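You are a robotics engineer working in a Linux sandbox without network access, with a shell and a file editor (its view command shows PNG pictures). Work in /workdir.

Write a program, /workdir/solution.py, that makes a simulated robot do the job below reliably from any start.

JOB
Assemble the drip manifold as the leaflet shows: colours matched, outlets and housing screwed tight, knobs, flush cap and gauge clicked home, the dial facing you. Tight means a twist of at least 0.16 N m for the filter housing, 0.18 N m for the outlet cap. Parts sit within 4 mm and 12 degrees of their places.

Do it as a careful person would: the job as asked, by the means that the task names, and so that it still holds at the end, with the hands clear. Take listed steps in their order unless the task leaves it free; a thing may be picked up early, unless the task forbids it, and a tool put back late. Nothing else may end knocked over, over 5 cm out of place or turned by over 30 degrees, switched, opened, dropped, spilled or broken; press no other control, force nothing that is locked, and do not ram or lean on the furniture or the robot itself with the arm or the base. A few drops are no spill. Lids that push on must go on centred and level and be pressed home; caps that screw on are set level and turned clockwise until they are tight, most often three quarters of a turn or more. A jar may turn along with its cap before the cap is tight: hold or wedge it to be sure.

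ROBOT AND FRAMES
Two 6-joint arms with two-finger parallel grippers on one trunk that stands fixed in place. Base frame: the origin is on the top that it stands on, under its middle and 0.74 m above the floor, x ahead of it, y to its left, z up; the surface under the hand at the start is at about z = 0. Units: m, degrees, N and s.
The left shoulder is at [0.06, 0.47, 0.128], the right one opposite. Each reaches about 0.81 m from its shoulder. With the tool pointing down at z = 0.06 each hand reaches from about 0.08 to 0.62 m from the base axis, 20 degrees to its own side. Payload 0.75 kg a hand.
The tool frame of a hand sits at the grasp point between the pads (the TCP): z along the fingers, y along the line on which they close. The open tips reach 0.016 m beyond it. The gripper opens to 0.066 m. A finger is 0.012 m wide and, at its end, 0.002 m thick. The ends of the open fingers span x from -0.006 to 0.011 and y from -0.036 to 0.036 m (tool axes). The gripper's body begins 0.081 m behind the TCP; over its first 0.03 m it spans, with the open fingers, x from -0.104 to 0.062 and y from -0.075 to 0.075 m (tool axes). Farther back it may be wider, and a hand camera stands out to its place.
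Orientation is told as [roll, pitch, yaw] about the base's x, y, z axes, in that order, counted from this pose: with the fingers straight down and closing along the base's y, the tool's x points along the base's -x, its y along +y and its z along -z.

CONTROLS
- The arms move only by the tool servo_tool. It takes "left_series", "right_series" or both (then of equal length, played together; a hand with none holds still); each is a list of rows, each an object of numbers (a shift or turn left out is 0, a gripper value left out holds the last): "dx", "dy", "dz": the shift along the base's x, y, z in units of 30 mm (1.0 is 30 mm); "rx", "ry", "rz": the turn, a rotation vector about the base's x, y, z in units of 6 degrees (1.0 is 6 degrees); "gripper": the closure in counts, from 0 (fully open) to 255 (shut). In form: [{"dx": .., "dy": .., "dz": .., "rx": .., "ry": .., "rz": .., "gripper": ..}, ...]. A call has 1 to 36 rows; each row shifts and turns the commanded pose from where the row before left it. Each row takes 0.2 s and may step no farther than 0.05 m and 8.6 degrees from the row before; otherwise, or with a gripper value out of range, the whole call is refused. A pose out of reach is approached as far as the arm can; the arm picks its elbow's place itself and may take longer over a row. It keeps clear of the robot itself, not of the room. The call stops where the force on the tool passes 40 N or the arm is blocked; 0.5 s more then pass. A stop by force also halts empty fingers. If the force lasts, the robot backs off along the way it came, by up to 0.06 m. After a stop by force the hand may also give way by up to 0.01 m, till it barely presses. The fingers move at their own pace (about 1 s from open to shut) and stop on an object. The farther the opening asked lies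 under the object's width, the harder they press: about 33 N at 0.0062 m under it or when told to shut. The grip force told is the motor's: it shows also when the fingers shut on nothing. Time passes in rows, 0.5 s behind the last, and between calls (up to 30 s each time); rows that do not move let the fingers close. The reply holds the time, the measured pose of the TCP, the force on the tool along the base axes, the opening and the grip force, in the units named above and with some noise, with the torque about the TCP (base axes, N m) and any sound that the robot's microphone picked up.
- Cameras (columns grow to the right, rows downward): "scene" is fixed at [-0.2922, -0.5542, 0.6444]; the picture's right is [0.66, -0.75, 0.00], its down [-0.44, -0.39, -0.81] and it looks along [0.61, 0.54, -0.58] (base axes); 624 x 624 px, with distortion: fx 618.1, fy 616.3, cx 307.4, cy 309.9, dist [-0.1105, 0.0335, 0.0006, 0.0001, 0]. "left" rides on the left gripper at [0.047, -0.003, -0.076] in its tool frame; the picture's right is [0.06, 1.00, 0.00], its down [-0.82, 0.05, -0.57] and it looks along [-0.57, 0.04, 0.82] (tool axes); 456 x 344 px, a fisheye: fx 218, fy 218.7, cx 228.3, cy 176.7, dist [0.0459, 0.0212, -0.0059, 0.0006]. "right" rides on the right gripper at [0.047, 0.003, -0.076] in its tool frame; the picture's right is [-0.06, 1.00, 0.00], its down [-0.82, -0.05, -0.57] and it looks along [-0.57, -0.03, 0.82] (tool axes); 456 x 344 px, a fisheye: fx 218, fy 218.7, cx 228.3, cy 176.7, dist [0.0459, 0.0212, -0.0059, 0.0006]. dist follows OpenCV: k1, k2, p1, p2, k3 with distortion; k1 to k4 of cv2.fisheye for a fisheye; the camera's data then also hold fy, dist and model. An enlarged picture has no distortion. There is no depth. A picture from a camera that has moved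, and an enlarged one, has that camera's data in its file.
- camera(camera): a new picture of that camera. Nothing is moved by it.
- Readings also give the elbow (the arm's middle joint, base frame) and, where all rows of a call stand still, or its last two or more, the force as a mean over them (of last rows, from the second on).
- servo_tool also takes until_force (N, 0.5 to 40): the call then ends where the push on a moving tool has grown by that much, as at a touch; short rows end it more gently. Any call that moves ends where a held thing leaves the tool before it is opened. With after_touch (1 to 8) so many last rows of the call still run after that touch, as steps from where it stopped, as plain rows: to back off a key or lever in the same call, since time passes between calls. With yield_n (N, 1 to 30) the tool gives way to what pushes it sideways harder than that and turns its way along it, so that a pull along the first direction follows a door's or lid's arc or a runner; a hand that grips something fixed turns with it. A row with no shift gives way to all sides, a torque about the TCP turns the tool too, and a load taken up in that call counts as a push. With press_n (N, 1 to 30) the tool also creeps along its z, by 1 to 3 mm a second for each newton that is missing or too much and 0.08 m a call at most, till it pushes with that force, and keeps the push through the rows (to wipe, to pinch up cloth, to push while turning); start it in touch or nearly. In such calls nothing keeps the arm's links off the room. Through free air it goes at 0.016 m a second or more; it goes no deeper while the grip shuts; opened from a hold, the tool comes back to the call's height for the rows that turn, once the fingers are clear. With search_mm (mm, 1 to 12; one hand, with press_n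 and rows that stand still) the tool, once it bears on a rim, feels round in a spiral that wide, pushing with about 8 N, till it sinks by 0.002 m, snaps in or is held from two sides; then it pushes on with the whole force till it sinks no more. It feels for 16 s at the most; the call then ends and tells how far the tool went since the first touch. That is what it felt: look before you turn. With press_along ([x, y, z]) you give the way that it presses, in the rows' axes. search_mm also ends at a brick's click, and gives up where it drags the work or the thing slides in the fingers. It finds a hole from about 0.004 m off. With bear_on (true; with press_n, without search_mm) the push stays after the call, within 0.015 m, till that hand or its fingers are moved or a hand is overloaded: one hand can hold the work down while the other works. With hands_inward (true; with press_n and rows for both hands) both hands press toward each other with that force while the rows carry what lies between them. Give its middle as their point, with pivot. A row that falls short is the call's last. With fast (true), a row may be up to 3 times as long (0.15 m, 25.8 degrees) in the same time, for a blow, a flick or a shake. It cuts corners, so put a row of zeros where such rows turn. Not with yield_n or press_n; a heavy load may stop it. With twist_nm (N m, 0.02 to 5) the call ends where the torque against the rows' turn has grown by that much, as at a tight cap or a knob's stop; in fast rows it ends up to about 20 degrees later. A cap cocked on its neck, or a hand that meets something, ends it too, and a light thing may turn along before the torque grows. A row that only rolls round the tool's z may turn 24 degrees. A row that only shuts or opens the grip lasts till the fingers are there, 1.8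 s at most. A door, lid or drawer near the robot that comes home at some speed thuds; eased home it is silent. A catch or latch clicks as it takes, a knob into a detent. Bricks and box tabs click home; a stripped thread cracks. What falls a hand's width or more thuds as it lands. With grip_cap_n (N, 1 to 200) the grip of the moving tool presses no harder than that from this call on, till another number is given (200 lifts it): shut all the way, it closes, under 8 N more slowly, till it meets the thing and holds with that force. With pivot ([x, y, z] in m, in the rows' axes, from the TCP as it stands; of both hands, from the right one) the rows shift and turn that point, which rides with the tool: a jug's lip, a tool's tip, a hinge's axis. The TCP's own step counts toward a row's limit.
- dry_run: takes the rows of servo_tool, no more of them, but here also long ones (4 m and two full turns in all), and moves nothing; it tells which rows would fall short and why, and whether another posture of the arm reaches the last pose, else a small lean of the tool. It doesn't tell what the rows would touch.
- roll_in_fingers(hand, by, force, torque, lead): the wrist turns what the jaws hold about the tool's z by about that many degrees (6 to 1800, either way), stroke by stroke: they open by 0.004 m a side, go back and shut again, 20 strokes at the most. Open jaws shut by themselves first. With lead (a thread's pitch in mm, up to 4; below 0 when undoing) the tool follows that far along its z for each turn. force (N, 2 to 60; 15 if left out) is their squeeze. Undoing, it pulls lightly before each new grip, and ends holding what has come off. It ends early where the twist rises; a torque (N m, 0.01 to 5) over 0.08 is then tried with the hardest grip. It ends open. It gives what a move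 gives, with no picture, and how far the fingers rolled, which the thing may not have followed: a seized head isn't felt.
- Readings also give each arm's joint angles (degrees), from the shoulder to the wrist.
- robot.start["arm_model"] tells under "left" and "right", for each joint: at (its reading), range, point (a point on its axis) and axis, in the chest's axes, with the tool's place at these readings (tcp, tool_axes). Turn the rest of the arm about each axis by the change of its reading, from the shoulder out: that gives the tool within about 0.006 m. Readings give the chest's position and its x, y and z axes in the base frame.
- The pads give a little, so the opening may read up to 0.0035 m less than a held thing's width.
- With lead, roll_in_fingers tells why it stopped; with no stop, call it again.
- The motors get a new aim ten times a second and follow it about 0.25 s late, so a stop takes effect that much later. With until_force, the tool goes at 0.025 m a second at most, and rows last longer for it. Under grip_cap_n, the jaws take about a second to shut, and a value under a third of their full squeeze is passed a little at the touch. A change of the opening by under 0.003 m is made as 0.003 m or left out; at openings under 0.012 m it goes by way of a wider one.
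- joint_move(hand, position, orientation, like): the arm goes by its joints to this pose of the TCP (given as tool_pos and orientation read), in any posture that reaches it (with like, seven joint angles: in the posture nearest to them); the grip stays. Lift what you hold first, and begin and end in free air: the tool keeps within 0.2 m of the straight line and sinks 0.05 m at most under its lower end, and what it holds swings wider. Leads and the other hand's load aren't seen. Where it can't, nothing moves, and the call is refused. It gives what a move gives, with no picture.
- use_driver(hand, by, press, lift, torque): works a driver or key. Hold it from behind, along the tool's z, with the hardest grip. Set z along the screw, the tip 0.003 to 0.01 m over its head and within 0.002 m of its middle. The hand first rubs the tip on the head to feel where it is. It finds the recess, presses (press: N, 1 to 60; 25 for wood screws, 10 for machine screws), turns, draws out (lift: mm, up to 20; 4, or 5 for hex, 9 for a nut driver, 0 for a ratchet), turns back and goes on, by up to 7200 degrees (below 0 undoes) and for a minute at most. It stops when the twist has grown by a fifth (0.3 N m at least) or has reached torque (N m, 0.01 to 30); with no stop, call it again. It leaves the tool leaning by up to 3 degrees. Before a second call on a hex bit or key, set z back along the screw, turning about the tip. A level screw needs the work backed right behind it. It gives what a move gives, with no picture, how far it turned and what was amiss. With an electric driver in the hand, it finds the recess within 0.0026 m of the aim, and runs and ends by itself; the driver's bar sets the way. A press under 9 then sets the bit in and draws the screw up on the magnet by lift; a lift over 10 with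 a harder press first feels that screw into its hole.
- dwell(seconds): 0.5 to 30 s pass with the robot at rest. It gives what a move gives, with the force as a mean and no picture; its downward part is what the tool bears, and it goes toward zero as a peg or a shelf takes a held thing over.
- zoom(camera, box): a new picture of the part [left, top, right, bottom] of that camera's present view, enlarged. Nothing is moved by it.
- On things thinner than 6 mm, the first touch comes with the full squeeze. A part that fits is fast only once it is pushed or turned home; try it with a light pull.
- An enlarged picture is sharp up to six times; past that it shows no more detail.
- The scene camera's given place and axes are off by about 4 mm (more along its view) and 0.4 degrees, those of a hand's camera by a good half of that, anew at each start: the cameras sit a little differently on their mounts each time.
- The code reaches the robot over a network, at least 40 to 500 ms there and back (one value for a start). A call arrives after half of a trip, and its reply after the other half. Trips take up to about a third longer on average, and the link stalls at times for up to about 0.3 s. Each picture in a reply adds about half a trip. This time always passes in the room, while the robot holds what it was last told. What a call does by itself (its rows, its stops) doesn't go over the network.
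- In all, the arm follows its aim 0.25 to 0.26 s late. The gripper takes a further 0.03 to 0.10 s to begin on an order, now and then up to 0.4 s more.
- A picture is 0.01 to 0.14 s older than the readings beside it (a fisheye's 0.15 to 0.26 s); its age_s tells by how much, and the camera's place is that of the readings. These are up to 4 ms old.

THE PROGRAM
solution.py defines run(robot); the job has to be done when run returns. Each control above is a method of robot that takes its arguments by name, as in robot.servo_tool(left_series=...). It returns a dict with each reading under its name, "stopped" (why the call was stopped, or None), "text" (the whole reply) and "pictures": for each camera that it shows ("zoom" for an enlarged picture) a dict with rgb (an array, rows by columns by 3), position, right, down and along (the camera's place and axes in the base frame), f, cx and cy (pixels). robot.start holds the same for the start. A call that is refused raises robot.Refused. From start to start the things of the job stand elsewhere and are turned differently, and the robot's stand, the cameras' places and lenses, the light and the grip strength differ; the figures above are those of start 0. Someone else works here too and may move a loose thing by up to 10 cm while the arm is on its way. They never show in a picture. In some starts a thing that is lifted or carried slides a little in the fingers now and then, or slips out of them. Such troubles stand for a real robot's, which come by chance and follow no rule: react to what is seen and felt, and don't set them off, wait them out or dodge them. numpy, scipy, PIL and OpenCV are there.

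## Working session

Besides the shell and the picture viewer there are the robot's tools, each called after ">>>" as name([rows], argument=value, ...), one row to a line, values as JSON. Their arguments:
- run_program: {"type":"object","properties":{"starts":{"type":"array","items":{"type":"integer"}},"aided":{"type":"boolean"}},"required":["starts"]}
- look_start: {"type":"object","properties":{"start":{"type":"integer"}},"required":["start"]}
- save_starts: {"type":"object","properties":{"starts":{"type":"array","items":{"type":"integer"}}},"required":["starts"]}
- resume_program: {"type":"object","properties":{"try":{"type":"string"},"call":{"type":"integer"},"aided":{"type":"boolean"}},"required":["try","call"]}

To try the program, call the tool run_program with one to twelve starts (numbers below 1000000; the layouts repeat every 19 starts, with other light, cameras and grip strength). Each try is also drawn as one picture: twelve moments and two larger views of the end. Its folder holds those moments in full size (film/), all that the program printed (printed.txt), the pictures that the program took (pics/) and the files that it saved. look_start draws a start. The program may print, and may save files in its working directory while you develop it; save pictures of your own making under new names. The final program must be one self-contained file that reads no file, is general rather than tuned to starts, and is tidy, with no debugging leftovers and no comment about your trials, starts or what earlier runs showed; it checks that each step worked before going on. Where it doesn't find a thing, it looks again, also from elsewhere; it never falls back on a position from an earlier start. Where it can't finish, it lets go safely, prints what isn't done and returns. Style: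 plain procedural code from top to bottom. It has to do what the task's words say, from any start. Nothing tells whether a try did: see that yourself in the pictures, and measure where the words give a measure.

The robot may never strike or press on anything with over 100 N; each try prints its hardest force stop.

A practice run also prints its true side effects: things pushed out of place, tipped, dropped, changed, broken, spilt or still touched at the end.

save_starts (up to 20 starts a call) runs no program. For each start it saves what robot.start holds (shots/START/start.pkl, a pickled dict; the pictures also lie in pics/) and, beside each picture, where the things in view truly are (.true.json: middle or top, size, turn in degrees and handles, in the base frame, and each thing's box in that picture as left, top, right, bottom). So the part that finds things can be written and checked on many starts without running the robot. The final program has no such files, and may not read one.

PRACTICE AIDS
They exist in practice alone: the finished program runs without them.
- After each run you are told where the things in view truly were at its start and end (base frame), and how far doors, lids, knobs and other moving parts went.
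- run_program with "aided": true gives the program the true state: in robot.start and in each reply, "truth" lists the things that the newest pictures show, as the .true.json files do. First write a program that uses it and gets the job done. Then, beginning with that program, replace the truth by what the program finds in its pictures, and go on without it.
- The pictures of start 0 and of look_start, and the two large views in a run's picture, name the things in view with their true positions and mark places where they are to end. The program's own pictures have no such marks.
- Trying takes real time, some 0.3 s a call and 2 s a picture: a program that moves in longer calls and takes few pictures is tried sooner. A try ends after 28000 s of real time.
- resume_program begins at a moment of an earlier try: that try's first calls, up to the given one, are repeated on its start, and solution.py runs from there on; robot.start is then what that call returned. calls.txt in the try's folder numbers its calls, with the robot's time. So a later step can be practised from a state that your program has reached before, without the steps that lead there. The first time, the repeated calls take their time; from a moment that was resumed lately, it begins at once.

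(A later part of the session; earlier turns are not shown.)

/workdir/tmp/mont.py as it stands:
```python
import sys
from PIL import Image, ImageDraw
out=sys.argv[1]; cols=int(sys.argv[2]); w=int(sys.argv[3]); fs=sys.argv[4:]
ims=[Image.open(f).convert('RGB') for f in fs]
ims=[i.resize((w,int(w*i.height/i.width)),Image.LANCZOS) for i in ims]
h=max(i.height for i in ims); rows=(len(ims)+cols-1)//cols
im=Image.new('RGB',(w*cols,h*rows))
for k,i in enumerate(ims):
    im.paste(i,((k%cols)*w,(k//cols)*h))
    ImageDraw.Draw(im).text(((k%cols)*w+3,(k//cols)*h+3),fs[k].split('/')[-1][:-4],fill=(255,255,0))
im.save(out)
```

```bash
cd /workdir; cat src/sa_survey* src/sb_run*
```

```text
# ---------------------------------------------------------------- getting to know the table

# Views for the left hand, mirrored for the right: x, y, z (m), yaw and lean (degrees).
BOARD_VIEWS = [(0.33, 0.03, 0.22, 0, 0), (0.38, 0.12, 0.19, -90, 0), (0.32, 0.1, 0.18, -45, 25), (0.36, 0.1, 0.19, 50, 0)]
SPARE_VIEWS = [(0.38, 0.08, 0.2, 0, 0), (0.28, 0.05, 0.22, -20, 10), (0.36, 0.2, 0.22, -30, 0)]
TABLE_VIEWS = [(0.44, 0.38, 0.2, 0, -10), (0.38, 0.5, 0.2, -30, -25), (0.32, 0.5, 0.2, -30, -15),
               (0.32, 0.44, 0.2, 0, -25), (0.26, 0.36, 0.2, -30, -25), (0.2, 0.28, 0.2, 30, -25),
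               (0.15, 0.28, 0.2, 0, -15), (0.2, 0.2, 0.2, 30, -25), (0.15, 0.06, 0.2, 0, -25)]


def view_pose(arm, x, y, z, yaw, lean):
    return within_reach(arm, pointing((x, y * arm.side, z), yaw * arm.side * DEG, lean * DEG))


def view_from(job, arm, *view):
    make_way(job, arm)
    travel(job, arm, view_pose(arm, *view), 0.066)
    pic = take_picture(job, arm)
    DEV.case(job, arm, pic, 'view')  #D
    return pic


def find_labels(job, arm, pic):
    """Finds the manifold roughly, by its row of four coloured labels, and reads their colours."""
    masks = np.dstack([vivid(arm, pic), sort_pixels(arm, pic) == SORTS.index('board')]).astype(np.float32)
    cell, best = 0.004, (0, None, None)
    grid = np.moveaxis(np.mgrid[0.15:0.6:cell, -0.5:0.45:cell, BOARD_TOP * MM:1:1], 0, -1)[:, :, 0]
    for yaw in np.arange(-24, 25, 2) * DEG:
        u, v = np.moveaxis(pixels_of(pic, carry(turned(z=yaw), grid)).astype(np.float32), -1, 0)
        shares = np.array([cv2.blur(cv2.remap(mask, u, v, cv2.INTER_NEAREST), (13, 5)) for mask in masks.transpose(2, 0, 1)])
        labels = np.array([np.roll(shares[:-1], round(-y * MM / cell), 2) for y in LINES])
        beside = sum(np.roll(shares[-1], round(-y * MM / cell), 1) for y in (PORT_Y, FILTER_Y))
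        score = np.sqrt(labels.max(0).clip(0)).sum(0) + np.sqrt(labels.max(1).clip(0)).sum(0) + beside
        row, column = np.unravel_index(score.argmax(), score.shape)
        if score[row, column] > best[0]:
            origin = carry(turned(z=yaw), grid[row, column] - (LABEL_X * MM, 0, 0))
            best = score[row, column], np.r_[origin[:2], yaw], labels[:, :, row, column]
    _, pose, shares = best
    DEV.log('labels', pose, shares.max(1), shares.argmax(1))  #D
    if pose is None or shares.max(1).min() < 0.15 or len(set(shares.argmax(1))) < len(LINES):
        return False
    job.labels = [list(COLOURS)[number] for number in shares.argmax(1)]
    job.board.shape = manifold_shape(job.labels)
    job.errors[:3] = pose
    job.doubt[:3], job.doubt[:, :3] = 0, 0
    job.doubt[:3, :3] = np.diag([0.02, 0.02, 4 * DEG]) ** 2
    return True


def find_leaflet(job, views):
    """The leaflet behind the manifold: the leaning sheet that best covers the white pixels and none of the table's."""
    eyes, along, white = [], [], []
    for arm, pic in views:
        pixels = np.indices(pic['hidden'].shape)[::-1, ::5, ::5].reshape(2, -1).T
        sorts, spots = sort_pixels(arm, pic)[pixels[:, 1], pixels[:, 0]], at_height(pic, pixels, 0)
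        telling = (sorts == SORTS.index('white')) & (abs(spots[:, 1]) < 0.5) & (spots[:, 0] < 0.8)
        telling = (telling | (sorts == SORTS.index('table'))) & (spots[:, 0] > job.errors[0] + 0.075)
        along.append(spots[telling] - pic['pose'][:3, 3])
        eyes.append(np.tile(pic['pose'][:3, 3], (telling.sum(), 1)))
        white.append(sorts[telling] == SORTS.index('white'))
    eyes, along, white = np.vstack(eyes), np.vstack(along), np.concatenate(white)

    def sheet(values):
        x, y, yaw, tilt = values * (0.01, 0.01, DEG, 3 * DEG)
        return true_board(job.errors) @ shifted(0.12 + x, y - 0.05) @ turned(z=yaw) @ turned(y=30 * DEG + tilt)

    def misfit(values):
        back = inv(sheet(values))
        eye, ray = carry(back, eyes), along @ back[:3, :3].T
        hit = eye - ray * (eye[:, :1] / np.maximum(ray[:, :1], 1e-6))
        inside = np.minimum(0.213 - abs(hit[:, 1]), 0.15 - abs(hit[:, 2] - 0.15))
        return np.tanh(inside / 0.003) @ np.where(white, -1, 1) + values @ values

    pose = sheet(minimize(misfit, np.zeros(4), method='Powell', options={'xtol': 0.02}).x)
    DEV.log('leaflet', pose[:3, 3], np.arccos(pose[2, 2]) / DEG)  #D
    prop = placed([box(WHITE, 50, 250, -220, 220, 0, 60)], shifted(*pose[:3, 3]) @ turned(z=heading(pose[:, 0])))
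    return placed([box(WHITE, -3, 5, -220, 220, 0, 300)], pose) + prop


def find_rack(job, views):
    """The markers' rack: the long wooden block that best agrees with all pictures. Its x points away from the robot."""
    pics = [bare_table(job, arm, pic) for arm, pic in views]
    racks = [guess for pic in pics for guess in candidates_in(job, pic, ['wood']) if guess.kind == 'rack']
    if not racks:
        return None
    rack = max(racks, key=lambda guess: sum(np.prod(likeness(pic, guess.shape, guess.pose)) for pic in pics))
    pics = [pic for pic in pics if likeness(pic, rack.shape, rack.pose)[1] > 0.3]
    rack.trust = 1 + climb(job, pics, rack, (3, 2, 1, 0.5, 0.25)) / max(len(pics), 1)
    rack.pose = rack.pose @ turned(z=np.pi * (rack.pose[0, 0] < 0))
    return rack


def markers_in(job, arm, pic, rack):
    """The markers that a picture shows in the rack's slots."""
    pixels = np.argwhere(~pic['hidden'][::2, ::2])[:, ::-1] * 2
    flags = [placed(part_shape('marker', 'red'), inv(pic['pose']) @ rack.pose @ slot)[1] for slot in RACK_SLOTS]
    which, hues = cast(flags, rays(pic, pixels), np.zeros(3))[2], vivid(arm, pic)[pixels[:, 1], pixels[:, 0]]
    hues &= (sort_pixels(arm, pic)[pixels[:, 1], pixels[:, 0]] != SORTS.index('wood'))[:, None]
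    shares = np.array([hues[which == slot].sum(0) / max((which == slot).sum(), 100) for slot in range(len(flags))])
    DEV.log('markers', shares.max(0), shares.argmax(0))  #D
    return [new_thing('marker', colour, RACK_SLOTS[share.argmax()], rack)
            for colour, share in zip(COLOURS, shares.T) if share.max() > 0.3]


def find_markers(job, views):
    """Finds the rack, then looks at the markers' faces for their colours and exact places. Tells if all are there."""
    job.things = [thing for thing in job.things if thing.kind != 'rack' and thing.base in (None, job.board)]
    others, rack = list(job.things), find_rack(job, views)
    if not rack:
        return False
    job.rack_spot, arm = rack.pose[:3, 3], min(job.arms, key=lambda arm: norm(arm.shoulder - rack.pose[:3, 3]))
    for back, height in ((0.06, 0.2), (0.1, 0.19), (0.02, 0.22)):
        make_way(job, arm)
        travel(job, arm, within_reach(arm, rack.pose @ pointing((-back, 0, height), 0, 10 * DEG)), 0.066)
        pic = take_picture(job, arm, carry(rack.pose, (0, 0, 0.06)), 0.11)
        job.things = others + [rack] + markers_in(job, arm, pic, rack)
        match = refine(job, pic, rack, 5)
        DEV.log('rack', rack.pose[:3, 3] / MM, heading(rack.pose[:, 0]) / DEG, 'match', match)  #D
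        DEV.show(pic, 'markers'); DEV.case(job, arm, pic, 'markers')  #D
        if match > 0.3 and {thing.colour for thing in job.things if thing.kind == 'marker'} == set(COLOURS):
            return True
    return False


def survey(job, aside):
    """Calibrates both arms on the manifold and finds everything that is on the table."""
    views, job.things = [], []
    for arm in job.arms:
        sightings = 0
        for view in np.add(BOARD_VIEWS + SPARE_VIEWS, (aside, aside, 0, 0, 0)):
            views.append((arm, view_from(job, arm, *view)))
            if job.labels or find_labels(job, *views[-1]):
                sightings += sight_board(job, *views[-1], 45)
            if sightings == len(BOARD_VIEWS):
                break
        if sightings < 2:
            job.labels = None
            raise Trouble('the manifold was not found')
        views += [(arm, view_from(job, arm, *view)) for view in np.add(TABLE_VIEWS, (0, aside, 0, 0, 0))]
    for arm, pic in views:
        place_picture(job, arm, pic)
    job.fixtures = own_parts(job) + find_leaflet(job, views)
    if not find_markers(job, views):
        raise Trouble('the rack with the markers was not found')
    for arm, pic in views:
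        scan(job, arm, pic)
    DEV.things(job)  #D


def get_to_know(job):
    """Surveys the table, from other viewpoints if need be."""
    for aside in (0, 0.03, -0.03):
        try:
            return survey(job, aside)
        except Trouble as trouble:
            print('%s; looking again' % trouble)
            DEV.log('TROUBLE', trouble)  #D
    raise Trouble('the things of the job were not found')


def own_parts(job):
    """The robot's post and the feet of its arms."""
    post = [rod(GREY, 54, 0, 50), rod(BLACK, 44, 50, 125)]
    post += placed([rod(BLACK, 26, 0, 400)], shifted(z=0.1) @ turned(y=-20 * DEG))
    return post + [solid for arm in job.arms
                   for solid in placed([rod(BLACK, 109, 0, 73), rod(BLACK, 47, 73, 135)], shifted(*arm.shoulder[:2]))]


def new_job(robot):
    robot = Rec(robot)  #D
    return Record(robot=robot, reply=robot.start, heard='', arms=[new_arm(robot.start, hand) for hand in HANDS],
                  errors=np.zeros(45), doubt=np.diag(np.r_[1, 1, 1, ARM_DOUBT, ARM_DOUBT] ** 2), labels=None,
                  board=Record(shape=[], base=None), lost=False, things=[], fixtures=[], places=[], aim=None,
                  failures=0, last_seen=np.zeros(3), rack_spot=np.zeros(3))


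# ---------------------------------------------------------------- the job

# Heights (mm) of each part's lower end: at home, surely inside, at the rim, and clear of everything.
HEIGHTS = {'knob': (47, 52, 56, 56), 'insert': (62.5, 68, 78, 78), 'cap': (68, 76, 86.7, 86.7),
           'screen': (58, 65, 74.2, 74.2), 'housing': (62.4, 71.5, 74.2, 116), 'flush cap': (121.5, 126, 131.4, 131.4),
           'gauge': (58.5, 65, 72.2, 72.2), 'marker': (17.5, 28, 42.3, 42.3)}


def new_place(kind, colour, x, y):
    """A place, with the side on which the hand's camera sees most of the manifold and how much that counts."""
    seat, inside, mouth, entry = np.array(HEIGHTS[kind]) * MM
    frame = shifted(x * MM, y * MM, seat)
    frames, camera, view = ([frame @ spin for spin in SPINS], (-1, 0, 0), 0.6) if kind in ROUND else ([frame], (0, -1, 0), 2)
    return Record(kind=kind, colour=colour, frame=frame, frames=frames, camera=camera, view=view,
                  inside=inside - seat, mouth=mouth - seat, entry=entry - seat, turned=0.0,
                  click=kind in ('knob', 'flush cap', 'gauge'), twist=kind in ('cap', 'housing'), thing=None, done=False)


def leaflet_steps(job):
    """The places on the manifold, in the leaflet's order."""
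    lines = list(zip(job.labels, LINES))
    return ([new_place('knob', None, VALVE_X, y) for _, y in lines]
            + [new_place('insert', colour, 0, y) for colour, y in lines]
            + [new_place('cap', None, 0, y) for _, y in lines]
            + [new_place(kind, None, 0, FILTER_Y) for kind in ('screen', 'housing', 'flush cap')]
            + [new_place('gauge', None, 0, PORT_Y)]
            + [new_place('marker', colour, RAIL_X, y) for colour, y in lines])


def serving_arms(job, place):
    """The arms that reach a place well, the nearer one first."""
    def distance(arm):
        return norm((seat_of(job, place)[:3, 3] - arm.shoulder)[:2])

    near, far = sorted(job.arms, key=distance)
    limit = 0.56 if place.twist else 0.61 if place.kind in ROUND else 0.8
    return [near, far] if distance(far) < limit else [near]


def bringing_arms(job, place):
    """The gauge lies on its dial, so it goes in sideways, with its back to the arm. It must then be free to turn."""
    def able(arm):
        gauge = new_thing('gauge', None, place.frames[0] @ turned(z=arm.side * 90 * DEG), job.board)
        frames = [pose_of(job, gauge) @ turned(z=-arm.side * less * DEG) for less in (0, 10)]
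        if any(best_frame(arm, obstacles(job), frames, grasp, hand_points(width + 0.011), place)[0] < 25
               for width, grasp in mounting_grasps(gauge, -90)):
            plan = plan_move(job, arms, gauge, [true_board(job.errors) @ place.frames[0]], place)
            return plan and plan.cost < 28
        return False

    arms = serving_arms(job, place)
    return place.kind == 'gauge' and list(filter(able, arms)) or arms


def plan_mounting(job, thing, place):
    """A move to the place. A gauge that stands in it sideways may have to be turned in steps."""
    frames = [true_board(job.errors) @ frame for frame in place.frames]
    if thing.kind == 'gauge' and not is_upright(thing.pose):
        frames = [frames[0] @ turned(z=yaw * DEG) for yaw in (90, 80, -90, -80)]
        return plan_move(job, bringing_arms(job, place), thing, frames, place)
    for rest in (0, 0.3, 0.6) if thing.kind == 'gauge' else (0,):
        ends = [frame @ turned(z=rest * heading(thing.pose[:, 0])) for frame in frames]
        plan = plan_move(job, serving_arms(job, place), thing, ends, place)
        if plan:
            return plan
    return None


def mount(job, plan, place):
    arm, thing, seated = plan.arm, plan.thing, plan.thing.base is job.board
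    grip(job, plan)
    place.frame, place.thing = inv(true_board(job.errors)) @ plan.end, thing
    if seated:
        turn_in_place(job, arm, place)
        sink(job, arm, place)
    else:
        lift(job, arm)
        put_in(job, arm, place)
    if thing.kind not in ROUND and abs(heading(place.frame[:, 0])) > 4 * DEG:
        loosen(job, arm, job.board, place.frame @ shifted(z=offset_from(job, place)[2]))
        height_seen(job, arm, place)  #D
        withdraw(job, arm)
    else:
        finish(job, arm, place)


def prepare(job, thing, place):
    """Sets a thing down anew: upright if it can be, and where the arm that mounts it can take it."""
    pose, arms, plan = pose_of(job, thing), bringing_arms(job, place), None
    arm = arms[thing.moves // 2 % len(arms)]
    if thing.kind not in ROUND and not thing.moves:
        arm = min(arms, key=lambda arm: norm(arm.shoulder - pose[:3, 3]))
    if thing.kind in ROUND and pose[2, 2] > -0.7:
        plan = plan_setting_down(job, thing, arm, 0)
    if not plan and not is_upright(pose):
        plan = plan_setting_down(job, thing, arm, max(KINDS[thing.kind][1][:2], key=abs))
    if not plan:
        thing.trust -= 0.3
        raise Trouble('there is no way to take the %s' % thing.kind)
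    grip(job, plan)
    lift(job, plan.arm)
    set_down(job, plan.arm, plan.end)
    thing.moves += 1


def suitable(job, place):
    return [thing for thing in job.things if (thing.kind, thing.colour) == (place.kind, place.colour)
            and thing.base is not job.board and thing.trust > 0.45]


def views_near(job, spot):
    """All viewpoints, a little aside after each failure, in the order of how well they show a spot."""
    def distance(option):
        arm, view = option
        return norm(spot - at_height(dict(arm.lens, pose=view_pose(arm, *view) @ arm.mount), (arm.lens['cx'], 90), 0))

    aside = np.r_[np.sin(2.4 * job.failures), np.cos(2.4 * job.failures), 0, 0, 0] * 0.025
    return sorted(product(job.arms, np.add(TABLE_VIEWS + BOARD_VIEWS + SPARE_VIEWS, aside)), key=distance)


def look_for(job, place):
    """Looks the table over, first near where the last thing went missing, till a part for the place turns up."""
    if place.kind == 'marker':
        find_markers(job, [(arm, view_from(job, arm, *view)) for arm, view in views_near(job, job.rack_spot)[:6]])
    for arm, view in views_near(job, job.last_seen):
        if any(thing.trust > 0.7 for thing in suitable(job, place)):
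            return
        pic = view_from(job, arm, *view)
        sight_board(job, arm, pic)
        scan(job, arm, pic)
        DEV.things(job)  #D
    for thing in job.things:      # it may have been mistaken for another thing, so the next look judges all anew
        if is_loose(thing) and thing.kind != 'rack':
            thing.trust = min(thing.trust, 0.69)


def advance(job, place):
    """Makes the next move towards having the right part home in a place."""
    thing, arm = place.thing, serving_arms(job, place)[0]
    if thing in job.things and thing.base is job.board and thing.trust < 0.45:
        job.things.remove(thing)
    if thing not in job.things or thing.base is not job.board:
        if not any(thing.trust > 0.65 for thing in suitable(job, place)):
            look_for(job, place)
        if not suitable(job, place):
            raise Trouble('no %s is to be seen' % place.kind)
        thing = min(suitable(job, place),
                    key=lambda thing: norm(middle_of(job, thing) - arm.shoulder) + 3 * max(0.8 - thing.trust, 0))
    job.last_seen = middle_of(job, thing)
    plan = plan_mounting(job, thing, place) if is_upright(thing.pose) or thing.kind not in ROUND else None
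    if plan and (thing.base or thing.moves > 1 or (plan.tilt < 32 * DEG if thing.kind in ROUND else plan.cost < 30)):
        mount(job, plan, place)
    else:
        prepare(job, thing, place)


def put_aside(job, arm):
    """Sets the held thing down on a free spot, in the first way of resting that its grasp allows."""
    thing, hand = arm.held, hand_points(min(arm.width + 0.011, 0.066))
    tilts = sorted(KINDS[thing.kind][1], key=lambda tilt: abs(np.cos(tilt * DEG) - pose_of(job, thing)[2, 2]))
    for tilt, spot in product(tilts + [0], free_spots(job, thing, arm)[:60:5]):
        rest = resting(thing.shape, turned(y=tilt * DEG))
        frame = best_frame(arm, obstacles(job), [spot @ spin @ rest for spin in SPINS], arm.grasp, hand)[1]
        if frame is not None:
            return set_down(job, arm, frame)
    raise Trouble('there is no room for the %s' % thing.kind)


def recover(job):
    """Empties the hands and takes them up. What has left the fingers is forgotten, to be looked for."""
    for arm in job.arms:
        thing = arm.held
        place = next((place for place in job.places if place.thing is thing and not place.done), None)
        if thing and not holds(job, arm):
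            job.things.remove(thing)
            job.last_seen, thing.arm, arm.held = tool_pose(job, arm)[:3, 3], None, None
        elif thing and place and norm(offset_from(job, place)) < place.inside:
            loosen(job, arm, job.board, place.frame @ shifted(z=max(offset_from(job, place)[2], 0)))
        elif thing:
            relax(job, arm)
            withdraw(job, arm)
            put_aside(job, arm)
        if tool_pose(job, arm)[2, 3] < OVERHEAD + 0.02:
            set_grip(job, arm, max(job.reply[arm.hand + '_opening'], arm.width + 0.011))
            withdraw(job, arm)
    for view in BOARD_VIEWS + SPARE_VIEWS:
        if job.lost:
            pic = view_from(job, job.arms[0], *view)
            job.lost = not (sight_board(job, job.arms[0], pic, 45)
                            or find_labels(job, job.arms[0], pic) and sight_board(job, job.arms[0], pic, 45))


def fill(job, place):
    """Gets the right part home in a place. A pose at which a step has failed is avoided from then on."""
    troubled, job.failures = False, 0
    for _ in range(16):
        try:
            if troubled:
                recover(job)
            troubled, job.aim = False, None
            advance(job, place)
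        except Trouble as trouble:
            print('%s; trying again' % trouble)
            troubled, job.failures = True, job.failures + 1
            if job.aim:
                job.aim[0].failed.append(job.aim[1])
            DEV.log('TROUBLE', trouble); DEV.checkpoint(job, 'trouble')  #D
        if place.done:
            return
    raise Trouble('the %s could not be fitted' % place.kind)


def stand_back(job):
    """Lets go of whatever is held and takes both hands clear."""
    for _ in range(3):
        try:
            recover(job)
            for arm in job.arms:
                travel(job, arm, rest_pose(arm), 0.066)
            return
        except Trouble as trouble:
            print(trouble)


def run(robot):
    job = new_job(robot)
    try:
        get_to_know(job)
        job.places = leaflet_steps(job)
        for place in job.places:
            DEV.checkpoint(job, 'STEP %d %s' % ([other is place for other in job.places].index(True), place.kind))  #D
            fill(job, place)
    except Trouble as trouble:
        print('Giving up: %s.' % trouble)
    stand_back(job)
    undone = [' '.join(filter(None, (place.colour, place.kind))) for place in job.places if not place.done]
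    if undone or not job.places:
        print('Not done: %s.' % (', '.join(undone) or 'the whole assembly'))
    else:
        print('The manifold is assembled.')
```

```bash
cd /workdir; cat dev/off.py; echo ------; cat dev/t58.py; echo ------; cat dev/t60.py; echo ------; cat dev/t61.py; echo -----; cat dev/t32.py; echo -----; cat exp/common.py; echo ----; cat tmp/sum.sh; cat tmp/sub.py
```

```text
import sys; sys.path.insert(0,'/workdir'); sys.path.insert(0,'/workdir/dev')
import pickle, json, glob, time, os
from solution import *
DEV.Solid=Solid; DEV.Record=Record; from types import SimpleNamespace
np.set_printoptions(precision=2,suppress=True,linewidth=220)
def truth(s):
    T={}
    for f in glob.glob(f'/workdir/shots/{s%19}/pics/*.true.json'):
        for t in json.load(open(f))['things']: T[(t['name'],tuple(t['centre']))]=t
    return list(T.values())
class Fake:
    def camera(s,camera): return {'pictures':{camera:s.pic}}
def newjob(start):
    job=SimpleNamespace(robot=Fake(),reply=start,arms=[new_arm(start,h) for h in HANDS],errors=np.zeros(45),things=[])
    job.doubt=np.diag(np.r_[.02,.02,.05,ARM_DOUBT,ARM_DOUBT]**2); job.manifold=manifold_shape(list(COLOURS)); return job
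def trueboard(s):
    m=[t for t in truth(s) if t['name']=='drip manifold'][0]
    return shifted(*m['centre'])@turned(z=(m['yaw']+90)*DEG)@shifted(.012,.022,-.039)
def mont(ims,cols,out):
    h=max(i.shape[0] for i in ims); w=max(i.shape[1] for i in ims); M=np.zeros((h*((len(ims)+cols-1)//cols),w*cols,3),np.uint8)
    for k,i in enumerate(ims): M[k//cols*h:k//cols*h+i.shape[0],k%cols*w:k%cols*w+i.shape[1]]=i
    cv2.imwrite(out,M[...,::-1])
def edge_of_mask(im,pic):
    e=cv2.morphologyEx(pic['hidden'].astype(np.uint8),cv2.MORPH_GRADIENT,np.ones((2,2),np.uint8))>0; im[e]=(255,255,0); return im
def case(f):
    d,arm,pic,kw=pickle.load(open(f,'rb')); job=upgrade(SimpleNamespace(**d)); place_picture(job,arm,pic); return job,arm,pic,kw
def verbose(): DEV.log=lambda *a: print(*[np.round(x,2) if isinstance(x,(float,np.ndarray)) else x for x in a])
def sortim(sorts):
    pal=np.array(list(PALETTE.values())+[(0,0,0),(255,0,255)],float); pal[SORTS.index('white')]=(200,200,200)
    return np.clip(pal[sorts]*1.3,0,255).astype(np.uint8)
------
from off import *
import solution
def simulate(job,first=0,last=20):
    out=[]; solution.print=lambda *a:0
    def note(plan,star): out.append('%s%s%s/%.0f/%.0f/%.0f'%(plan.arm.hand[0],star,'!'*int(plan.width<.021 and plan.thing.kind in('housing','gauge') and star=='*'),tilt_of(plan.start@plan.grasp)/DEG,plan.tilt/DEG,plan.cost))
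    def mo(job,plan,place):
        t=plan.thing; note(plan,''); t.base=job.board; t.pose=place.frame=inv(true_board(job.errors))@plan.end; place.thing=t
        place.done=t.kind in ROUND or abs(heading(place.frame[:,0]))<.2
        if place.twist: plan.arm.grasp,plan.arm.width=plan.grasp,plan.width; out.append('(%.0f)'%(np.ptp(free_turn(plan.arm,obstacles(job,t),plan.end,plan.grasp,hand_points(plan.width+.011)))/DEG))
        if t.kind=='gauge': out.append('(%.0f)'%(heading(place.frame[:,0])/DEG))
    def gr(job,plan): note(plan,'*'); plan.thing.pose=plan.end; plan.thing.trust=1; plan.thing.base=None
    def look(job,place):
        out.append('LOOK')
        for t in job.things:
            if t.kind==place.kind: t.trust=1
    solution.mount=mo; solution.grip=gr; solution.lift=solution.set_down=solution.recover=lambda *a:0; solution.look_for=look
    for k,p in enumerate(leaflet_steps(job)[:last]):
        if k<first:
            t=suitable(job,p)[0]; t.base=job.board; t.pose=p.frame; continue
        out.append('|'+p.kind[:3])
        try: fill(job,p)
        except Trouble: out.append('FAIL')
    return ' '.join(out)
def layout(s):
    job=upgrade(SimpleNamespace(**pickle.load(open(f'/workdir/tmp/lay{s}.pkl','rb')))); job.fixtures=own_parts(job)+job.fixtures[-2:]
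    for a in job.arms: a.failed=[]
    return job
if __name__=='__main__':
    for s in range(int(sys.argv[1]),19,2):
        t0=time.time(); o=simulate(layout(s),int(sys.argv[2])); print(s,round(time.time()-t0),o,flush=True)
------
import sys; sys.path.insert(0,'/workdir/tmp/mc'); import solution
from t58 import *
def synth(seed,fallen=0.0):
    rng=np.random.default_rng(seed); job=layout(seed%19); other=layout(rng.integers(19))
    move=np.r_[rng.uniform(-.015,.015),rng.uniform(-.02,.02),rng.uniform(-3,3)*DEG]; before=true_board(job.errors); job.errors[:3]+=move
    job.fixtures=job.fixtures[:-2]+placed(job.fixtures[-2:],true_board(job.errors)@inv(before))
    rack=[t for t in job.things if t.kind=='rack'][0]; rack.pose=shifted(0,min(move[1],0))@rack.pose
    loose=[t for t in job.things if is_loose(t) and t.kind not in('rack','stand')]; job.things=[t for t in job.things if t not in loose]
    for t in loose:
        tilts=KINDS[t.kind][1]; tilt=rng.choice(tilts) if rng.random()<fallen else tilts[0]
        rest=resting(t.shape,turned(y=tilt*DEG)); P=shape_points(t.shape); solids=obstacles(job)
        while 1:
            x,y=rng.uniform(.07,.62),rng.uniform(-.42,.5)
            if t.kind in('housing','gauge','flush cap','screen') and y<-.05 or x>job.errors[0]+.05 and -.26<y-job.errors[1]+.03<.26: continue
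            t.pose=shifted(x,y)@turned(z=rng.uniform(0,6.3))@rest
            if clearance(carry(t.pose,P),solids,.03)>.02 and min(np.hypot(x-.06,abs(y)-.47),9)>.145 and np.hypot(x,y)>.1: break
        job.things.append(t)
    return job
if __name__=='__main__':
    for seed in range(*map(int,sys.argv[1:3])):
        t0=time.time(); o=simulate(synth(seed,float(sys.argv[3]))); print(seed,round(time.time()-t0),o,flush=True)
------
from off import *
from t32 import log
import re
R=[]
for d in sorted(glob.glob('/workdir/runs/03[68]_*')):
    L=log(d); job=pickle.load(open(sorted(glob.glob(d+'/cp/*.pkl'))[0],'rb')); k=0
    for l in open(d+'/dev.txt'):
        n=int(l.split()[0][1:])
        if ' TAKE ' in l: hand='left' if ' left ' in l else 'right'; k=0; kind=l.split()[3]; arm=job['arms'][HANDS.index(hand)]
        if ' miss ' in l:
            k+=1; m=np.array(re.findall(r'-?[\d.]+',l.split('miss')[1]),float)
            if k>1:
                j=n
                while hand+'_tool_pos' not in L[j][2]: j-=1
                T=tool_reading(L[j][2],hand); q=joints_for(arm,T); out=unit((T[:3,3]-arm.shoulder)*(1,1,0))
                R.append((k,q[2]/DEG,norm((T[:3,3]-arm.shoulder)[:2]),tilt_of(T)/DEG,m[:3]@out,m[:3]@np.cross(UP,out),m[2],L[j][2][hand+'_ft_force'][2],q[4]/DEG,abs(q[3])/DEG))
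R=np.array(R); np.save('/workdir/tmp/R.npy',R)
for k in (2,3):
  print('look',k)
  for a,b in ((30,60),(60,80),(80,100),(100,115),(115,130),(130,140),(140,150),(150,170)):
    S=R[(R[:,0]==k)&(R[:,1]>=a)&(R[:,1]<b)]
    if len(S): print(a,b,len(S),'r %.2f'%S[:,2].mean(),'mean',S[:,4:8].mean(0),'sd',S[:,4:8].std(0),'max z',S[:,6].max())
print(R[R[:,6]>3.2])
-----
from off import *
import collections
def log(d):
    f=open(f'/workdir/runs/{d}/log.pkl','rb'); L=[]
    while True:
        try: L.append(pickle.load(f))
        except EOFError: return L
if __name__=='__main__':
  for d in sorted(glob.glob('/workdir/runs/03[23]_*')):
    d=d.split('/')[-1]; L=log(d); arms={h:new_arm(dict(L[0][2],pictures={h:dict(L[0][2]['pictures'][h],rgb=np.zeros((344,456,3)))}),h) for h in HANDS}
    for n,(name,kw,r) in enumerate(L):
        ks=[k for k in r if 'reach' in k or 'short' in k]
        if ks:
            h='left' if 'left_series' in kw else 'right'
            print(d,n,h,len(kw.get(h+'_series',[])),[(k[:60],str(r[k])[:200]) for k in ks],np.round(r[h+'_tool_pos'],2),np.round(joints_for(arms[h],tool_reading(r,h))/DEG),np.round(r[h+'_joint angles']))
-----
import pickle, json, glob, os
DEV.Solid=Solid; DEV.Record=Record
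def dev_start(): return int(os.getcwd().split('start')[-1].split('_')[0])
def dev_resume(robot,run,call):
    job=Record(**pickle.load(open(glob.glob(f'/workdir/runs/{run:03d}_start{dev_start()}/cp/{call}.pkl')[0],'rb'))); job.robot=Rec(robot,call); return job
def upgrade(job):
    if hasattr(job,'manifold'): job.board.shape=job.manifold; job.board.base=None; job.lost=False; del job.manifold
    for t in job.things: t.shape=part_shape(t.kind,t.colour)
    for a in job.arms: vars(a).setdefault('failed',[])
    for k,v in dict(aim=None,failures=0,rack_spot=next((t.pose[:3,3] for t in job.things if t.kind=='rack'),np.zeros(3))).items(): vars(job).setdefault(k,v)
    return job
def dev_go(robot,run,call):
    job=upgrade(dev_resume(robot,run,call)); new=leaflet_steps(job)
    for p,q in zip(job.places,new):
        q.done,q.thing,q.turned=p.done,p.thing,p.turned
        if p.thing and p.thing.base is job.board: q.frame=p.thing.pose=moved_to(p.frame,q.frame[:3,3])
    job.places=new
    for t in job.things:
        if t.kind=='marker' and t.base and t.base.__dict__.get('kind')=='rack': t.pose=min(RACK_SLOTS,key=lambda x:abs(x[0,3]-t.pose[0,3]))
    return job

def work(job):
    try:
        for k,place in enumerate(job.places):
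            if not place.done:
                DEV.checkpoint(job,'STEP %d %s'%(k,place.kind)); fill(job,place)
    except Trouble as trouble: print('Giving up',trouble)
    stand_back(job)
----
for d in /workdir/runs/$1_*; do echo "== ${d##*/} $(tail -1 $d/printed.txt | cut -c1-80)"; grep -E "TROUBLE" $d/dev.txt | sed 's/TROUBLE //; s/: stopped in row.*limit/ /; s/ (the readings.*//' | cut -c1-110 | head -${2:-8}; done
def sub(f,a,b):
    f='/workdir/src/'+f if '/' not in f else f
    s=open(f).read(); assert s.count(a)>=1,(f,a); open(f,'w').write(s.replace(a,b,1))
def func(f,name,new):
    import re
    f='/workdir/src/'+f if '/' not in f else f
    s=open(f).read(); m=re.search(r'^def '+name+r'\(.*?(?=^\S|\Z)',s,re.S|re.M); assert m,name
    m=re.compile(r'^def '+name+r'\(.*?\n(?=\S|\Z)',re.S|re.M).search(s)
    open(f,'w').write(s[:m.start()]+(new.strip('\n')+'\n\n\n' if new else '')+s[m.end():])
```

```bash
cd /workdir; cat dev/hooks.py; ls runs | tail -15; ls runs/038_start46 runs/038_start46/cases | head -120; df -h . | tail -1
```

```text
import pickle, numpy as np, cv2, time, os
def mk(*a): return DEV.Solid(*a)
def mr(): return DEV.Record()
class P(pickle.Pickler):
    def reducer_override(s,o): return (mk,tuple(o)) if type(o).__name__=='Solid' else (mr,(),vars(o)) if type(o).__name__=='Record' else NotImplemented
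class Dev:
    n=0; on=False; last=None; ims=[]; f=None; rob=None; k=0
    def log(s,*a):
        if not s.on: return
        if s.f is None: s.f=open('dev.txt','w')
        t=[(np.array2string(np.asarray(x,float),precision=2,suppress_small=True,max_line_width=300) if isinstance(x,(np.ndarray,list)) and np.asarray(x).dtype.kind in 'fi' else f'{x:.2f}' if isinstance(x,float) else str(x)) for x in a]
        s.f.write(f'#{s.calls()} '+' '.join(t)+'\n'); s.f.flush()
    def things(s,job): s.log('things',' '.join(f"{t.colour or ''} {t.kind}{t.pose[:2,3].round(2)}/{np.degrees(np.arccos(np.clip(t.pose[2,2],-1,1))):.0f}/{t.trust:.2f}" for t in job.things if not t.base))
    def state(s,job,arm,tag,*a):
        r=job.reply; h=arm.hand; s.log(tag,*a,'t',r['clock'],'F',np.array(r.get(h+'_mean force',r[h+'_ft_force'])),'T',np.array(r[h+'_wrist_torque']),'open',r[h+'_opening']*1e3,r[h+'_grip_force'])
    def calls(s): return s.n
    def overlay(s,pic,uv,good): pic['_ov']=(uv,good)
    def keep(s,pic): pic.setdefault('_ovs',[]).append(pic.pop('_ov',(np.zeros((0,2)),np.zeros(0,bool))))
    def draw(s,pic):
        if '_ov' in pic: s.keep(pic)
        im=np.clip(pic['rgb'].astype(np.float32)*1.25,0,255).astype(np.uint8)
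        for uv,good in pic.get('_ovs',[]):
            for p,g in zip(uv,good):
                if abs(p).max()<2000: cv2.circle(im,(int(round(p[0])),int(round(p[1]))),0 if g else 1,(0,255,0) if g else (255,0,255),-1)
        return im
    def show(s,pic,tag):
        if not s.on: return
        os.makedirs('ov',exist_ok=True); s.k+=1
        cv2.imwrite(f'ov/{pic.get("_n",0):04d}_{tag.replace(" ","_")}.jpg',s.draw(pic)[...,::-1],[1,88])
    def case(s,job,arm,pic,tag,**kw):
        if not s.on: return
        d={k:v for k,v in vars(job).items() if k!='robot'}; p={k:v for k,v in pic.items() if k not in('rays','sorts','_ovs','_ov','hidden')}; p['soft']={}
        os.makedirs('cases',exist_ok=True); f=open(f'cases/{pic.get("_n",0):04d}_{tag.replace(" ","_")}.pkl','wb'); P(f).dump((d,arm,p,kw)); f.close()
    def checkpoint(s,job,tag):
        if not s.on: return
        d={k:v for k,v in vars(job).items() if k!='robot'}
        os.makedirs('cp',exist_ok=True); f=open(f'cp/{s.n}.pkl','wb'); P(f).dump(d); f.close(); s.log('CHECKPOINT',tag,'t',round(time.time()-s.t0),'cpu',round(time.process_time()))
DEV=Dev(); DEV.t0=time.time()
class Rec:
    def __init__(s,robot,n=0):
        s.r=robot; s.start=robot.start; s.Refused=robot.Refused; s.f=open('log.pkl','wb'); DEV.n=n; DEV.on=True; s._w('start',{},robot.start)
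    def _w(s,n,kw,r):
        r=dict(r)
        if 'pictures' in r: r['pictures']={c:{k:(v if k!='rgb' else None) for k,v in p.items()} for c,p in r['pictures'].items()}
        r.pop('scene',0); r.pop('left',0); r.pop('right',0); r.pop('zoom',0)
        pickle.dump((n,kw,r),s.f); s.f.flush()
    def __getattr__(s,n):
        fn=getattr(s.r,n)
        def g(**kw):
            try: r=fn(**kw)
            except s.Refused as e:
                DEV.log('REFUSED',n,e); raise
            DEV.n+=1; s._w(n,kw,r)
            for p in r.get('pictures',{}).values(): p['_n']=DEV.n
            return r
        return g
036_start50
037_start0
037_start1
038_start41
038_start45
038_start46
038_start47
038_start48
038_start49
038_start51
038_start52
038_start54
038_start56
038_start57
038_start62
runs/038_start46:
calls.txt
cases
cp
dev.txt
film
film.png
log.pkl
ov
pics
printed.txt
solution.py

runs/038_start46/cases:
0003_view.pkl
0005_view.pkl
0007_view.pkl
0009_view.pkl
0011_view.pkl
0013_view.pkl
0015_view.pkl
0017_view.pkl
0019_view.pkl
0021_view.pkl
0023_view.pkl
0025_view.pkl
0027_view.pkl
0030_view.pkl
0032_view.pkl
0034_view.pkl
0036_view.pkl
0038_view.pkl
0040_view.pkl
0042_view.pkl
0044_view.pkl
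0046_view.pkl
0048_view.pkl
0050_view.pkl
0052_view.pkl
0054_view.pkl
0056_markers.pkl
0059_hover_knob.pkl
0060_look_knob.pkl
0062_look_knob.pkl
0064_look_knob.pkl
0067_hand_knob.pkl
0069_board.pkl
0071_hand_knob.pkl
0080_check_knob.pkl
0084_hover_knob.pkl
0085_look_knob.pkl
0087_look_knob.pkl
0090_hand_knob.pkl
0092_board.pkl
0094_hand_knob.pkl
0102_check_knob.pkl
0105_hover_knob.pkl
0106_look_knob.pkl
0108_look_knob.pkl
0111_hand_knob.pkl
0113_board.pkl
0115_hand_knob.pkl
0119_hand_knob.pkl
0126_check_knob.pkl
0129_hover_knob.pkl
0130_look_knob.pkl
0132_look_knob.pkl
0135_hand_knob.pkl
0137_board.pkl
0139_hand_knob.pkl
0146_check_knob.pkl
0150_hover_insert.pkl
0151_look_insert.pkl
0153_look_insert.pkl
0155_look_insert.pkl
0158_hand_insert.pkl
0160_board.pkl
0162_hand_insert.pkl
0171_check_insert.pkl
0173_check_insert.pkl
0175_hover_insert.pkl
0176_look_insert.pkl
0178_look_insert.pkl
0181_hand_insert.pkl
0183_board.pkl
0185_hand_insert.pkl
0195_check_insert.pkl
0197_check_insert.pkl
0200_hover_insert.pkl
0201_look_insert.pkl
0203_look_insert.pkl
0206_hand_insert.pkl
0208_board.pkl
0210_hand_insert.pkl
0214_hand_insert.pkl
0221_check_insert.pkl
0223_check_insert.pkl
0226_hover_insert.pkl
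0227_look_insert.pkl
0229_look_insert.pkl
0231_look_insert.pkl
0234_hand_insert.pkl
0236_hand_insert.pkl
0244_hover_insert.pkl
0245_look_insert.pkl
0247_look_insert.pkl
0250_hand_insert.pkl
0252_board.pkl
0254_hand_insert.pkl
0263_check_insert.pkl
0265_check_insert.pkl
0268_hover_cap.pkl
0269_look_cap.pkl
0271_look_cap.pkl
0274_hand_cap.pkl
0276_board.pkl
0278_hand_cap.pkl
0282_hand_cap.pkl
0292_board.pkl
0301_board.pkl
/dev/vda        252G   12G   71G  14% /
```

```bash
cd /workdir/dev; sed -i "s|L=log(d);|L=log(d.split('/')[-1]);|" t61.py; timeout 500 python t61.py
```

```text
look 2
30 60 96 r 0.55 mean [ 0.34 -0.07  0.19  4.61] sd [1.17 1.34 2.13 1.67] max z 5.95
60 80 82 r 0.49 mean [-0.   -0.04 -0.33  5.34] sd [1.44 1.41 1.58 1.54] max z 4.18
80 100 132 r 0.41 mean [ 0.25 -0.08  0.04  5.69] sd [1.48 1.52 1.55 1.66] max z 5.69
100 115 113 r 0.36 mean [ 0.4  -0.11 -0.19  6.07] sd [1.35 1.41 1.36 1.57] max z 2.79
115 130 85 r 0.30 mean [ 0.72 -0.28  0.04  6.84] sd [1.25 1.33 1.43 2.83] max z 3.48
130 140 37 r 0.23 mean [ 0.75 -0.36  0.42  8.63] sd [1.52 1.23 1.35 4.33] max z 2.98
140 150 16 r 0.19 mean [ 1.23 -0.11  1.13  8.36] sd [1.77 1.39 1.34 4.3 ] max z 4.13
150 170 2 r 0.24 mean [ 1.05  0.14  0.25 17.55] sd [1.73 0.58 0.72 9.25] max z 0.97
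look 3
30 60 26 r 0.54 mean [-0.33  0.43 -2.13  4.2 ] sd [1.25 0.96 4.35 1.47] max z 1.78
60 80 23 r 0.49 mean [ 0.19 -0.2   0.    5.59] sd [0.94 0.76 0.88 1.74] max z 2.27
80 100 34 r 0.41 mean [-0.43 -0.18 -0.09  6.69] sd [1.49 0.96 0.81 3.59] max z 1.93
100 115 25 r 0.36 mean [-0.02  0.27  0.1   6.04] sd [0.82 0.76 0.86 1.78] max z 2.12
115 130 24 r 0.30 mean [-0.19  0.23 -0.13  7.47] sd [0.85 0.94 1.01 3.51] max z 2.52
130 140 8 r 0.23 mean [-0.16  0.59 -0.06  8.7 ] sd [0.81 1.13 1.21 3.36] max z 1.83
140 150 9 r 0.19 mean [-0.24  0.14  0.14  8.22] sd [0.64 0.68 0.72 5.58] max z 1.16
150 170 1 r 0.27 mean [-0.43  0.4  -0.77 26.7 ] sd [0. 0. 0. 0.] max z -0.77
[[  2.    38.2    0.56   8.54  -0.56   1.26   5.95   2.1   84.94   7.62]
 [  2.    30.37   0.63  15.15   3.28  -0.78   4.04  -1.2   67.52   1.55]
 [  2.    94.05   0.37   3.52   2.91  -0.47   4.3    6.8   68.66   1.69]
 [  2.    35.02   0.63  16.6    0.95  -1.42   4.69   8.    64.29   1.28]
 [  2.    86.91   0.42   2.9    0.24   3.3    3.34   4.5   62.12   0.43]
 [  2.    74.43   0.48   1.68   1.67  -0.83   4.18   5.2   62.28   1.8 ]
 [  2.   142.96   0.28  44.71   0.3   -1.03   4.13   4.9   39.32  81.3 ]
 [  2.    39.24   0.56   5.26   0.39   1.03   4.3    3.7   84.53   2.57]
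 [  2.   116.03   0.33   7.65   0.91   0.84   3.48   4.6   41.46   1.  ]
 [  2.    49.25   0.5    6.82   2.95  -0.95   4.57  -2.8   90.28   3.02]
 [  2.    94.57   0.42   6.54  -1.38   0.56   5.69   5.7   49.33   0.15]
 [  2.    76.17   0.5   29.9    0.19  -0.55   3.32   4.5   58.36  35.14]
 [  2.    89.03   0.42  21.75  -0.93  -0.86   3.59   6.3   64.98  23.9 ]
 [  2.    37.1    0.56   8.61  -0.41   0.34   4.88   2.    85.42   7.61]
 [  2.    80.41   0.46   1.84   1.6   -0.2    3.98   4.7   59.13   1.36]]
```

```bash
cd /workdir; awk '/STEP 15/,/STEP 16/' runs/038_start46/dev.txt | cut -c1-210 | head -90; ls runs/038_start46/ov | grep gauge
```

```text
#688 CHECKPOINT STEP 15 gauge t 1611 cpu 71
#688 TAKE None gauge left [0.01 0.2  0.01] cost 0.98 tilts 7.50 7.50 room 12.00 t 1410.70
#691 look 0.74 likeness 0.96 1.00
#691 miss [  0.39  -0.27 -57.8 ] [-0.31  0.09 -2.71]
#693 look 0.81 likeness 0.96 1.00
#693 miss [-1.89 -1.22 -0.43] [ 0.14  0.16 -0.1 ]
#694 shut t 1424.30 F [ 0.23 -0.91  6.21] T [ 0.26 -0.15 -0.02] open 42.70 33.20
#696 in hand [-2.65  0.54  0.27  0.1  -0.13 -0.05] match 0.82 124
#698 in hand [-2.6   0.62  0.22  0.1  -0.01 -0.13] match 0.78 120
#700 down [ 1.08  3.02 -1.21] t 1434.90 F [-1.1  0.8 16. ] T [0.07 0.03 0.11] open 42.70 33.30
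#703 TAKE None gauge left [0.1  0.2  0.01] cost 20.83 tilts 45.00 45.00 room 9.91 t 1438.60
#706 look 0.70 likeness 0.87 1.00
#706 miss [ -7.04  -3.93 -57.51] [  0.09   0.15 -16.04]
#708 look 0.74 likeness 0.95 1.00
#708 miss [ 2.86  0.62 -0.93] [0.36 0.36 0.93]
#710 look 0.79 likeness 0.95 1.00
#710 miss [-2.88  6.26 -1.31] [1.58 0.62 0.12]
#712 look 0.78 likeness 0.93 1.00
#712 miss [ 4.5  -5.03 -0.76] [-0.62 -0.08 -0.48]
#714 look 0.84 likeness 0.92 1.00
#714 miss [-2.36  0.1  -0.84] [-0.08  0.2  -0.38]
#715 shut t 1466.40 F [ 3.04 -5.62 14.43] T [ 0.32 -0.17 -0.21] open 42.40 32.40
#717 slid? 0.00 [0.21 0.   0.   0.01 0.  ] [11.  0.  0.  1.  0.]
#717 in hand [-0.1  -0.    1.48  0.06  0.29  0.6 ] match 0.00 0
#719 CHECKPOINT over gauge t 1680 cpu 77
#720 board left match 0.73 336 surprise 1.20 move [ 0.6  -0.71  0.73] [-0.1  -0.03 -0.03]
#722 board left match 0.70 265 surprise 1.41 move [-0.06  0.47  0.09] [-0.02  0.11 -0.04]
#722 slid? 0.17 [0.14 0.15 0.13 0.1  0.13] [ 9. 10. 10.  8. 10.]
#722 in hand [-0.1  -0.    1.48  0.06  0.29  0.6 ] match 0.17 11
#722 line up [1.82 1.31 3.76]
#723 line up [-0.25  1.31  3.95]
#724 line up [-0.47 -1.28  5.11]
#726 board left match 0.69 260 surprise 0.77 move [0.08 0.2  0.04] [ 0.01  0.02 -0.01]
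#726 slid? 0.15 [0.11 0.14 0.13 0.12 0.16] [ 7.  9.  9. 10. 12.]
#726 in hand [-0.1  -0.    1.48  0.06  0.29  0.6 ] match 0.15 9
#726 line up [-0.71  1.01  4.07]
#727 dip [-2.14  1.81  9.8 ] aim 10.70 t 1493.90 F [-0.5  3.6  7.3] T [ 0.06  0.4  -0.24] open 42.40 32.70
#728 dip [-2.11  1.33  9.84] aim 6.70 t 1495.00 F [ 0.7  1.2 10.4] T [ 0.22  0.27 -0.22] open 42.40 32.80
#729 scribbled [-4.18  2.33  0.47] t 1502.30 F [-5.5  2.3  1.8] T [ 0.13 -0.17  0.19] open 42.50 33.10
#729 sunk [-4.18  2.33  0.47] t 1502.30 F [-5.5  2.3  1.8] T [ 0.13 -0.17  0.19] open 42.50 33.10
#732 board left match 0.65 387 surprise 1.12 move [-0.05  0.08  0.45] [ 0.   -0.02 -0.05]
#732 check 0.11 8 [-0.15  0.01 12.34 -0.   -2.59  0.21]
#733 TAKE None gauge left [0.38 0.12 0.06] cost 11.90 tilts 7.50 7.50 room 12.00 t 1506.30
#735 board left match 0.78 390 surprise 0.53 move [ 0.01 -0.2  -0.1 ] [ 0.04 -0.02 -0.06]
#736 board left match 0.67 269 surprise 1.92 move [0.32 0.45 0.3 ] [ 0.02 -0.06 -0.02]
#736 miss [  1.36  -1.02 -61.15] [-0.07  0.38 -0.75]
#738 board left match 0.72 216 surprise 0.84 move [0.27 0.18 0.15] [ 0.03 -0.04  0.03]
#738 miss [1.72 0.53 0.67] [-0.15 -0.22  0.38]
#739 shut t 1516.40 F [ 0.92 -1.48  4.64] T [0.2  0.24 0.03] open 0.00 22.70
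#739 TROUBLE the fingers did not get hold of the gauge
#739 CHECKPOINT trouble t 1721 cpu 79
#741 TAKE None gauge left [0.38 0.12 0.06] cost 13.90 tilts 7.50 7.50 room 12.00 t 1519.60
#743 board left match 0.75 363 surprise 1.18 move [-0.58 -0.33 -0.02] [ 0.    0.05 -0.06]
#744 board left match 0.67 267 surprise 1.34 move [0.2  0.29 0.13] [ 0.02 -0.07  0.01]
#744 miss [ -0.72  -1.47 -54.67] [-0.43 -0.34 -0.19]
#746 board left match 0.71 217 surprise 0.98 move [0.29 0.23 0.2 ] [ 0.02 -0.04  0.04]
#746 miss [ 1.12  0.27 -1.39] [0.23 0.11 0.53]
#747 shut t 1527.00 F [ 1.12 -1.36  4.7 ] T [ 0.08  0.06 -0.04] open 0.00 19.40
#747 TROUBLE the fingers did not get hold of the gauge
#747 CHECKPOINT trouble t 1731 cpu 80
#751 board left match 0.78 408 surprise 1.00 move [-0.65  0.18 -0.47] [ 0.07  0.03 -0.05]
#751 things  rack[ 0.33 -0.23]/0/1.75  stand[0.22 0.24]/0/1.11  cap[ 0.35 -0.19]/0/0.46  gauge[0.47 0.18]/90/0.89
#751 TAKE None gauge left [0.47 0.18 0.01] cost 26.53 tilts 30.00 30.00 room 12.00 t 1534.00
#754 look 0.40 likeness 0.90 1.00
#754 miss [ -1.81  -3.68 -64.26] [-0.46 -0.27 -5.03]
#756 look 0.38 likeness 0.82 1.00
#756 miss [-0.17 -0.56  3.32] [ 0.13  0.4  -0.62]
#758 look 0.35 likeness 0.82 1.00
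#758 miss [ 1.63 -0.5   2.27] [-0.04 -0.18 -0.6 ]
#759 shut t 1568.10 F [0.06 0.37 4.37] T [ 0.07  0.18 -0.21] open 19.40 32.30
#761 slid? 0.36 [0.49 0.39 0.28 0.22 0.25] [72. 58. 38. 27. 30.]
#761 in hand [ 3.89 -0.2  -3.47 -0.21  1.03  0.54] match 0.36 52
#763 slid? 0.33 [0.41 0.39 0.36 0.25 0.2 ] [58. 54. 49. 34. 24.]
#763 in hand [ 4.17  0.63 -3.95 -0.21  1.71  0.58] match 0.33 47
#765 down [2.94 2.51 0.83] t 1582.70 F [-4.6 17.   7. ] T [-0.32  0.06 -0.05] open 19.40 33.00
#768 TAKE None gauge left [0.22 0.   0.01] cost 21.61 tilts 45.00 45.00 room 9.91 t 1586.40
#771 look 0.84 likeness 0.96 1.00
#771 miss [  2.5   -3.28 -65.23] [-0.4   0.5  -6.07]
#773 look 0.96 likeness 0.90 1.00
#773 miss [ 2.54 -2.31 -0.52] [-0.68  0.34 -0.14]
#775 look 0.96 likeness 0.89 1.00
#775 miss [ 1.22 -0.19 -0.47] [-0.22  0.2  -0.12]
#776 shut t 1602.00 F [ 0.76 -1.13  7.5 ] T [ 0.2  -0.15  0.01] open 42.60 32.70
#778 in hand [-0.02  0.46  0.62  0.5  -0.78  0.33] match 0.84 42
#779 CHECKPOINT over gauge t 1818 cpu 101
#780 board left match 0.77 351 surprise 1.26 move [ 0.61 -0.5   0.62] [-0.11 -0.06  0.04]
#782 board left match 0.72 270 surprise 1.28 move [-0.22  0.41  0.09] [ 0.    0.11 -0.01]
#782 in hand [ 0.01  0.54  0.67  0.49 -0.94  0.35] match 0.83 54
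#782 line up [1.76 0.45 3.08]
#783 line up [-0.47 -0.89  5.33]
0690_hover_gauge.jpg
0691_look_gauge.jpg
0693_look_gauge.jpg
0696_hand_gauge.jpg
0698_hand_gauge.jpg
0705_hover_gauge.jpg
0706_look_gauge.jpg
0708_look_gauge.jpg
0710_look_gauge.jpg
0712_look_gauge.jpg
0714_look_gauge.jpg
0717_hand_gauge.jpg
0722_hand_gauge.jpg
0726_hand_gauge.jpg
0732_check_gauge.jpg
0735_hover_gauge.jpg
0743_hover_gauge.jpg
0753_hover_gauge.jpg
0754_look_gauge.jpg
0756_look_gauge.jpg
0758_look_gauge.jpg
0761_hand_gauge.jpg
0763_hand_gauge.jpg
0770_hover_gauge.jpg
0771_look_gauge.jpg
0773_look_gauge.jpg
0775_look_gauge.jpg
0778_hand_gauge.jpg
0782_hand_gauge.jpg
0789_check_gauge.jpg
0792_hover_gauge.jpg
0806_check_gauge.jpg
```

```bash
cd /workdir; O=runs/038_start46/ov; python tmp/mont.py tmp/m.png 4 400 $O/0690_hover_gauge.jpg $O/0691_look_gauge.jpg $O/0698_hand_gauge.jpg $O/0705_hover_gauge.jpg $O/0706_look_gauge.jpg $O/0708_look_gauge.jpg $O/0714_look_gauge.jpg $O/0717_hand_gauge.jpg $O/0722_hand_gauge.jpg $O/0754_look_gauge.jpg $O/0771_look_gauge.jpg $O/0778_hand_gauge.jpg
```

```text
(no output)
```

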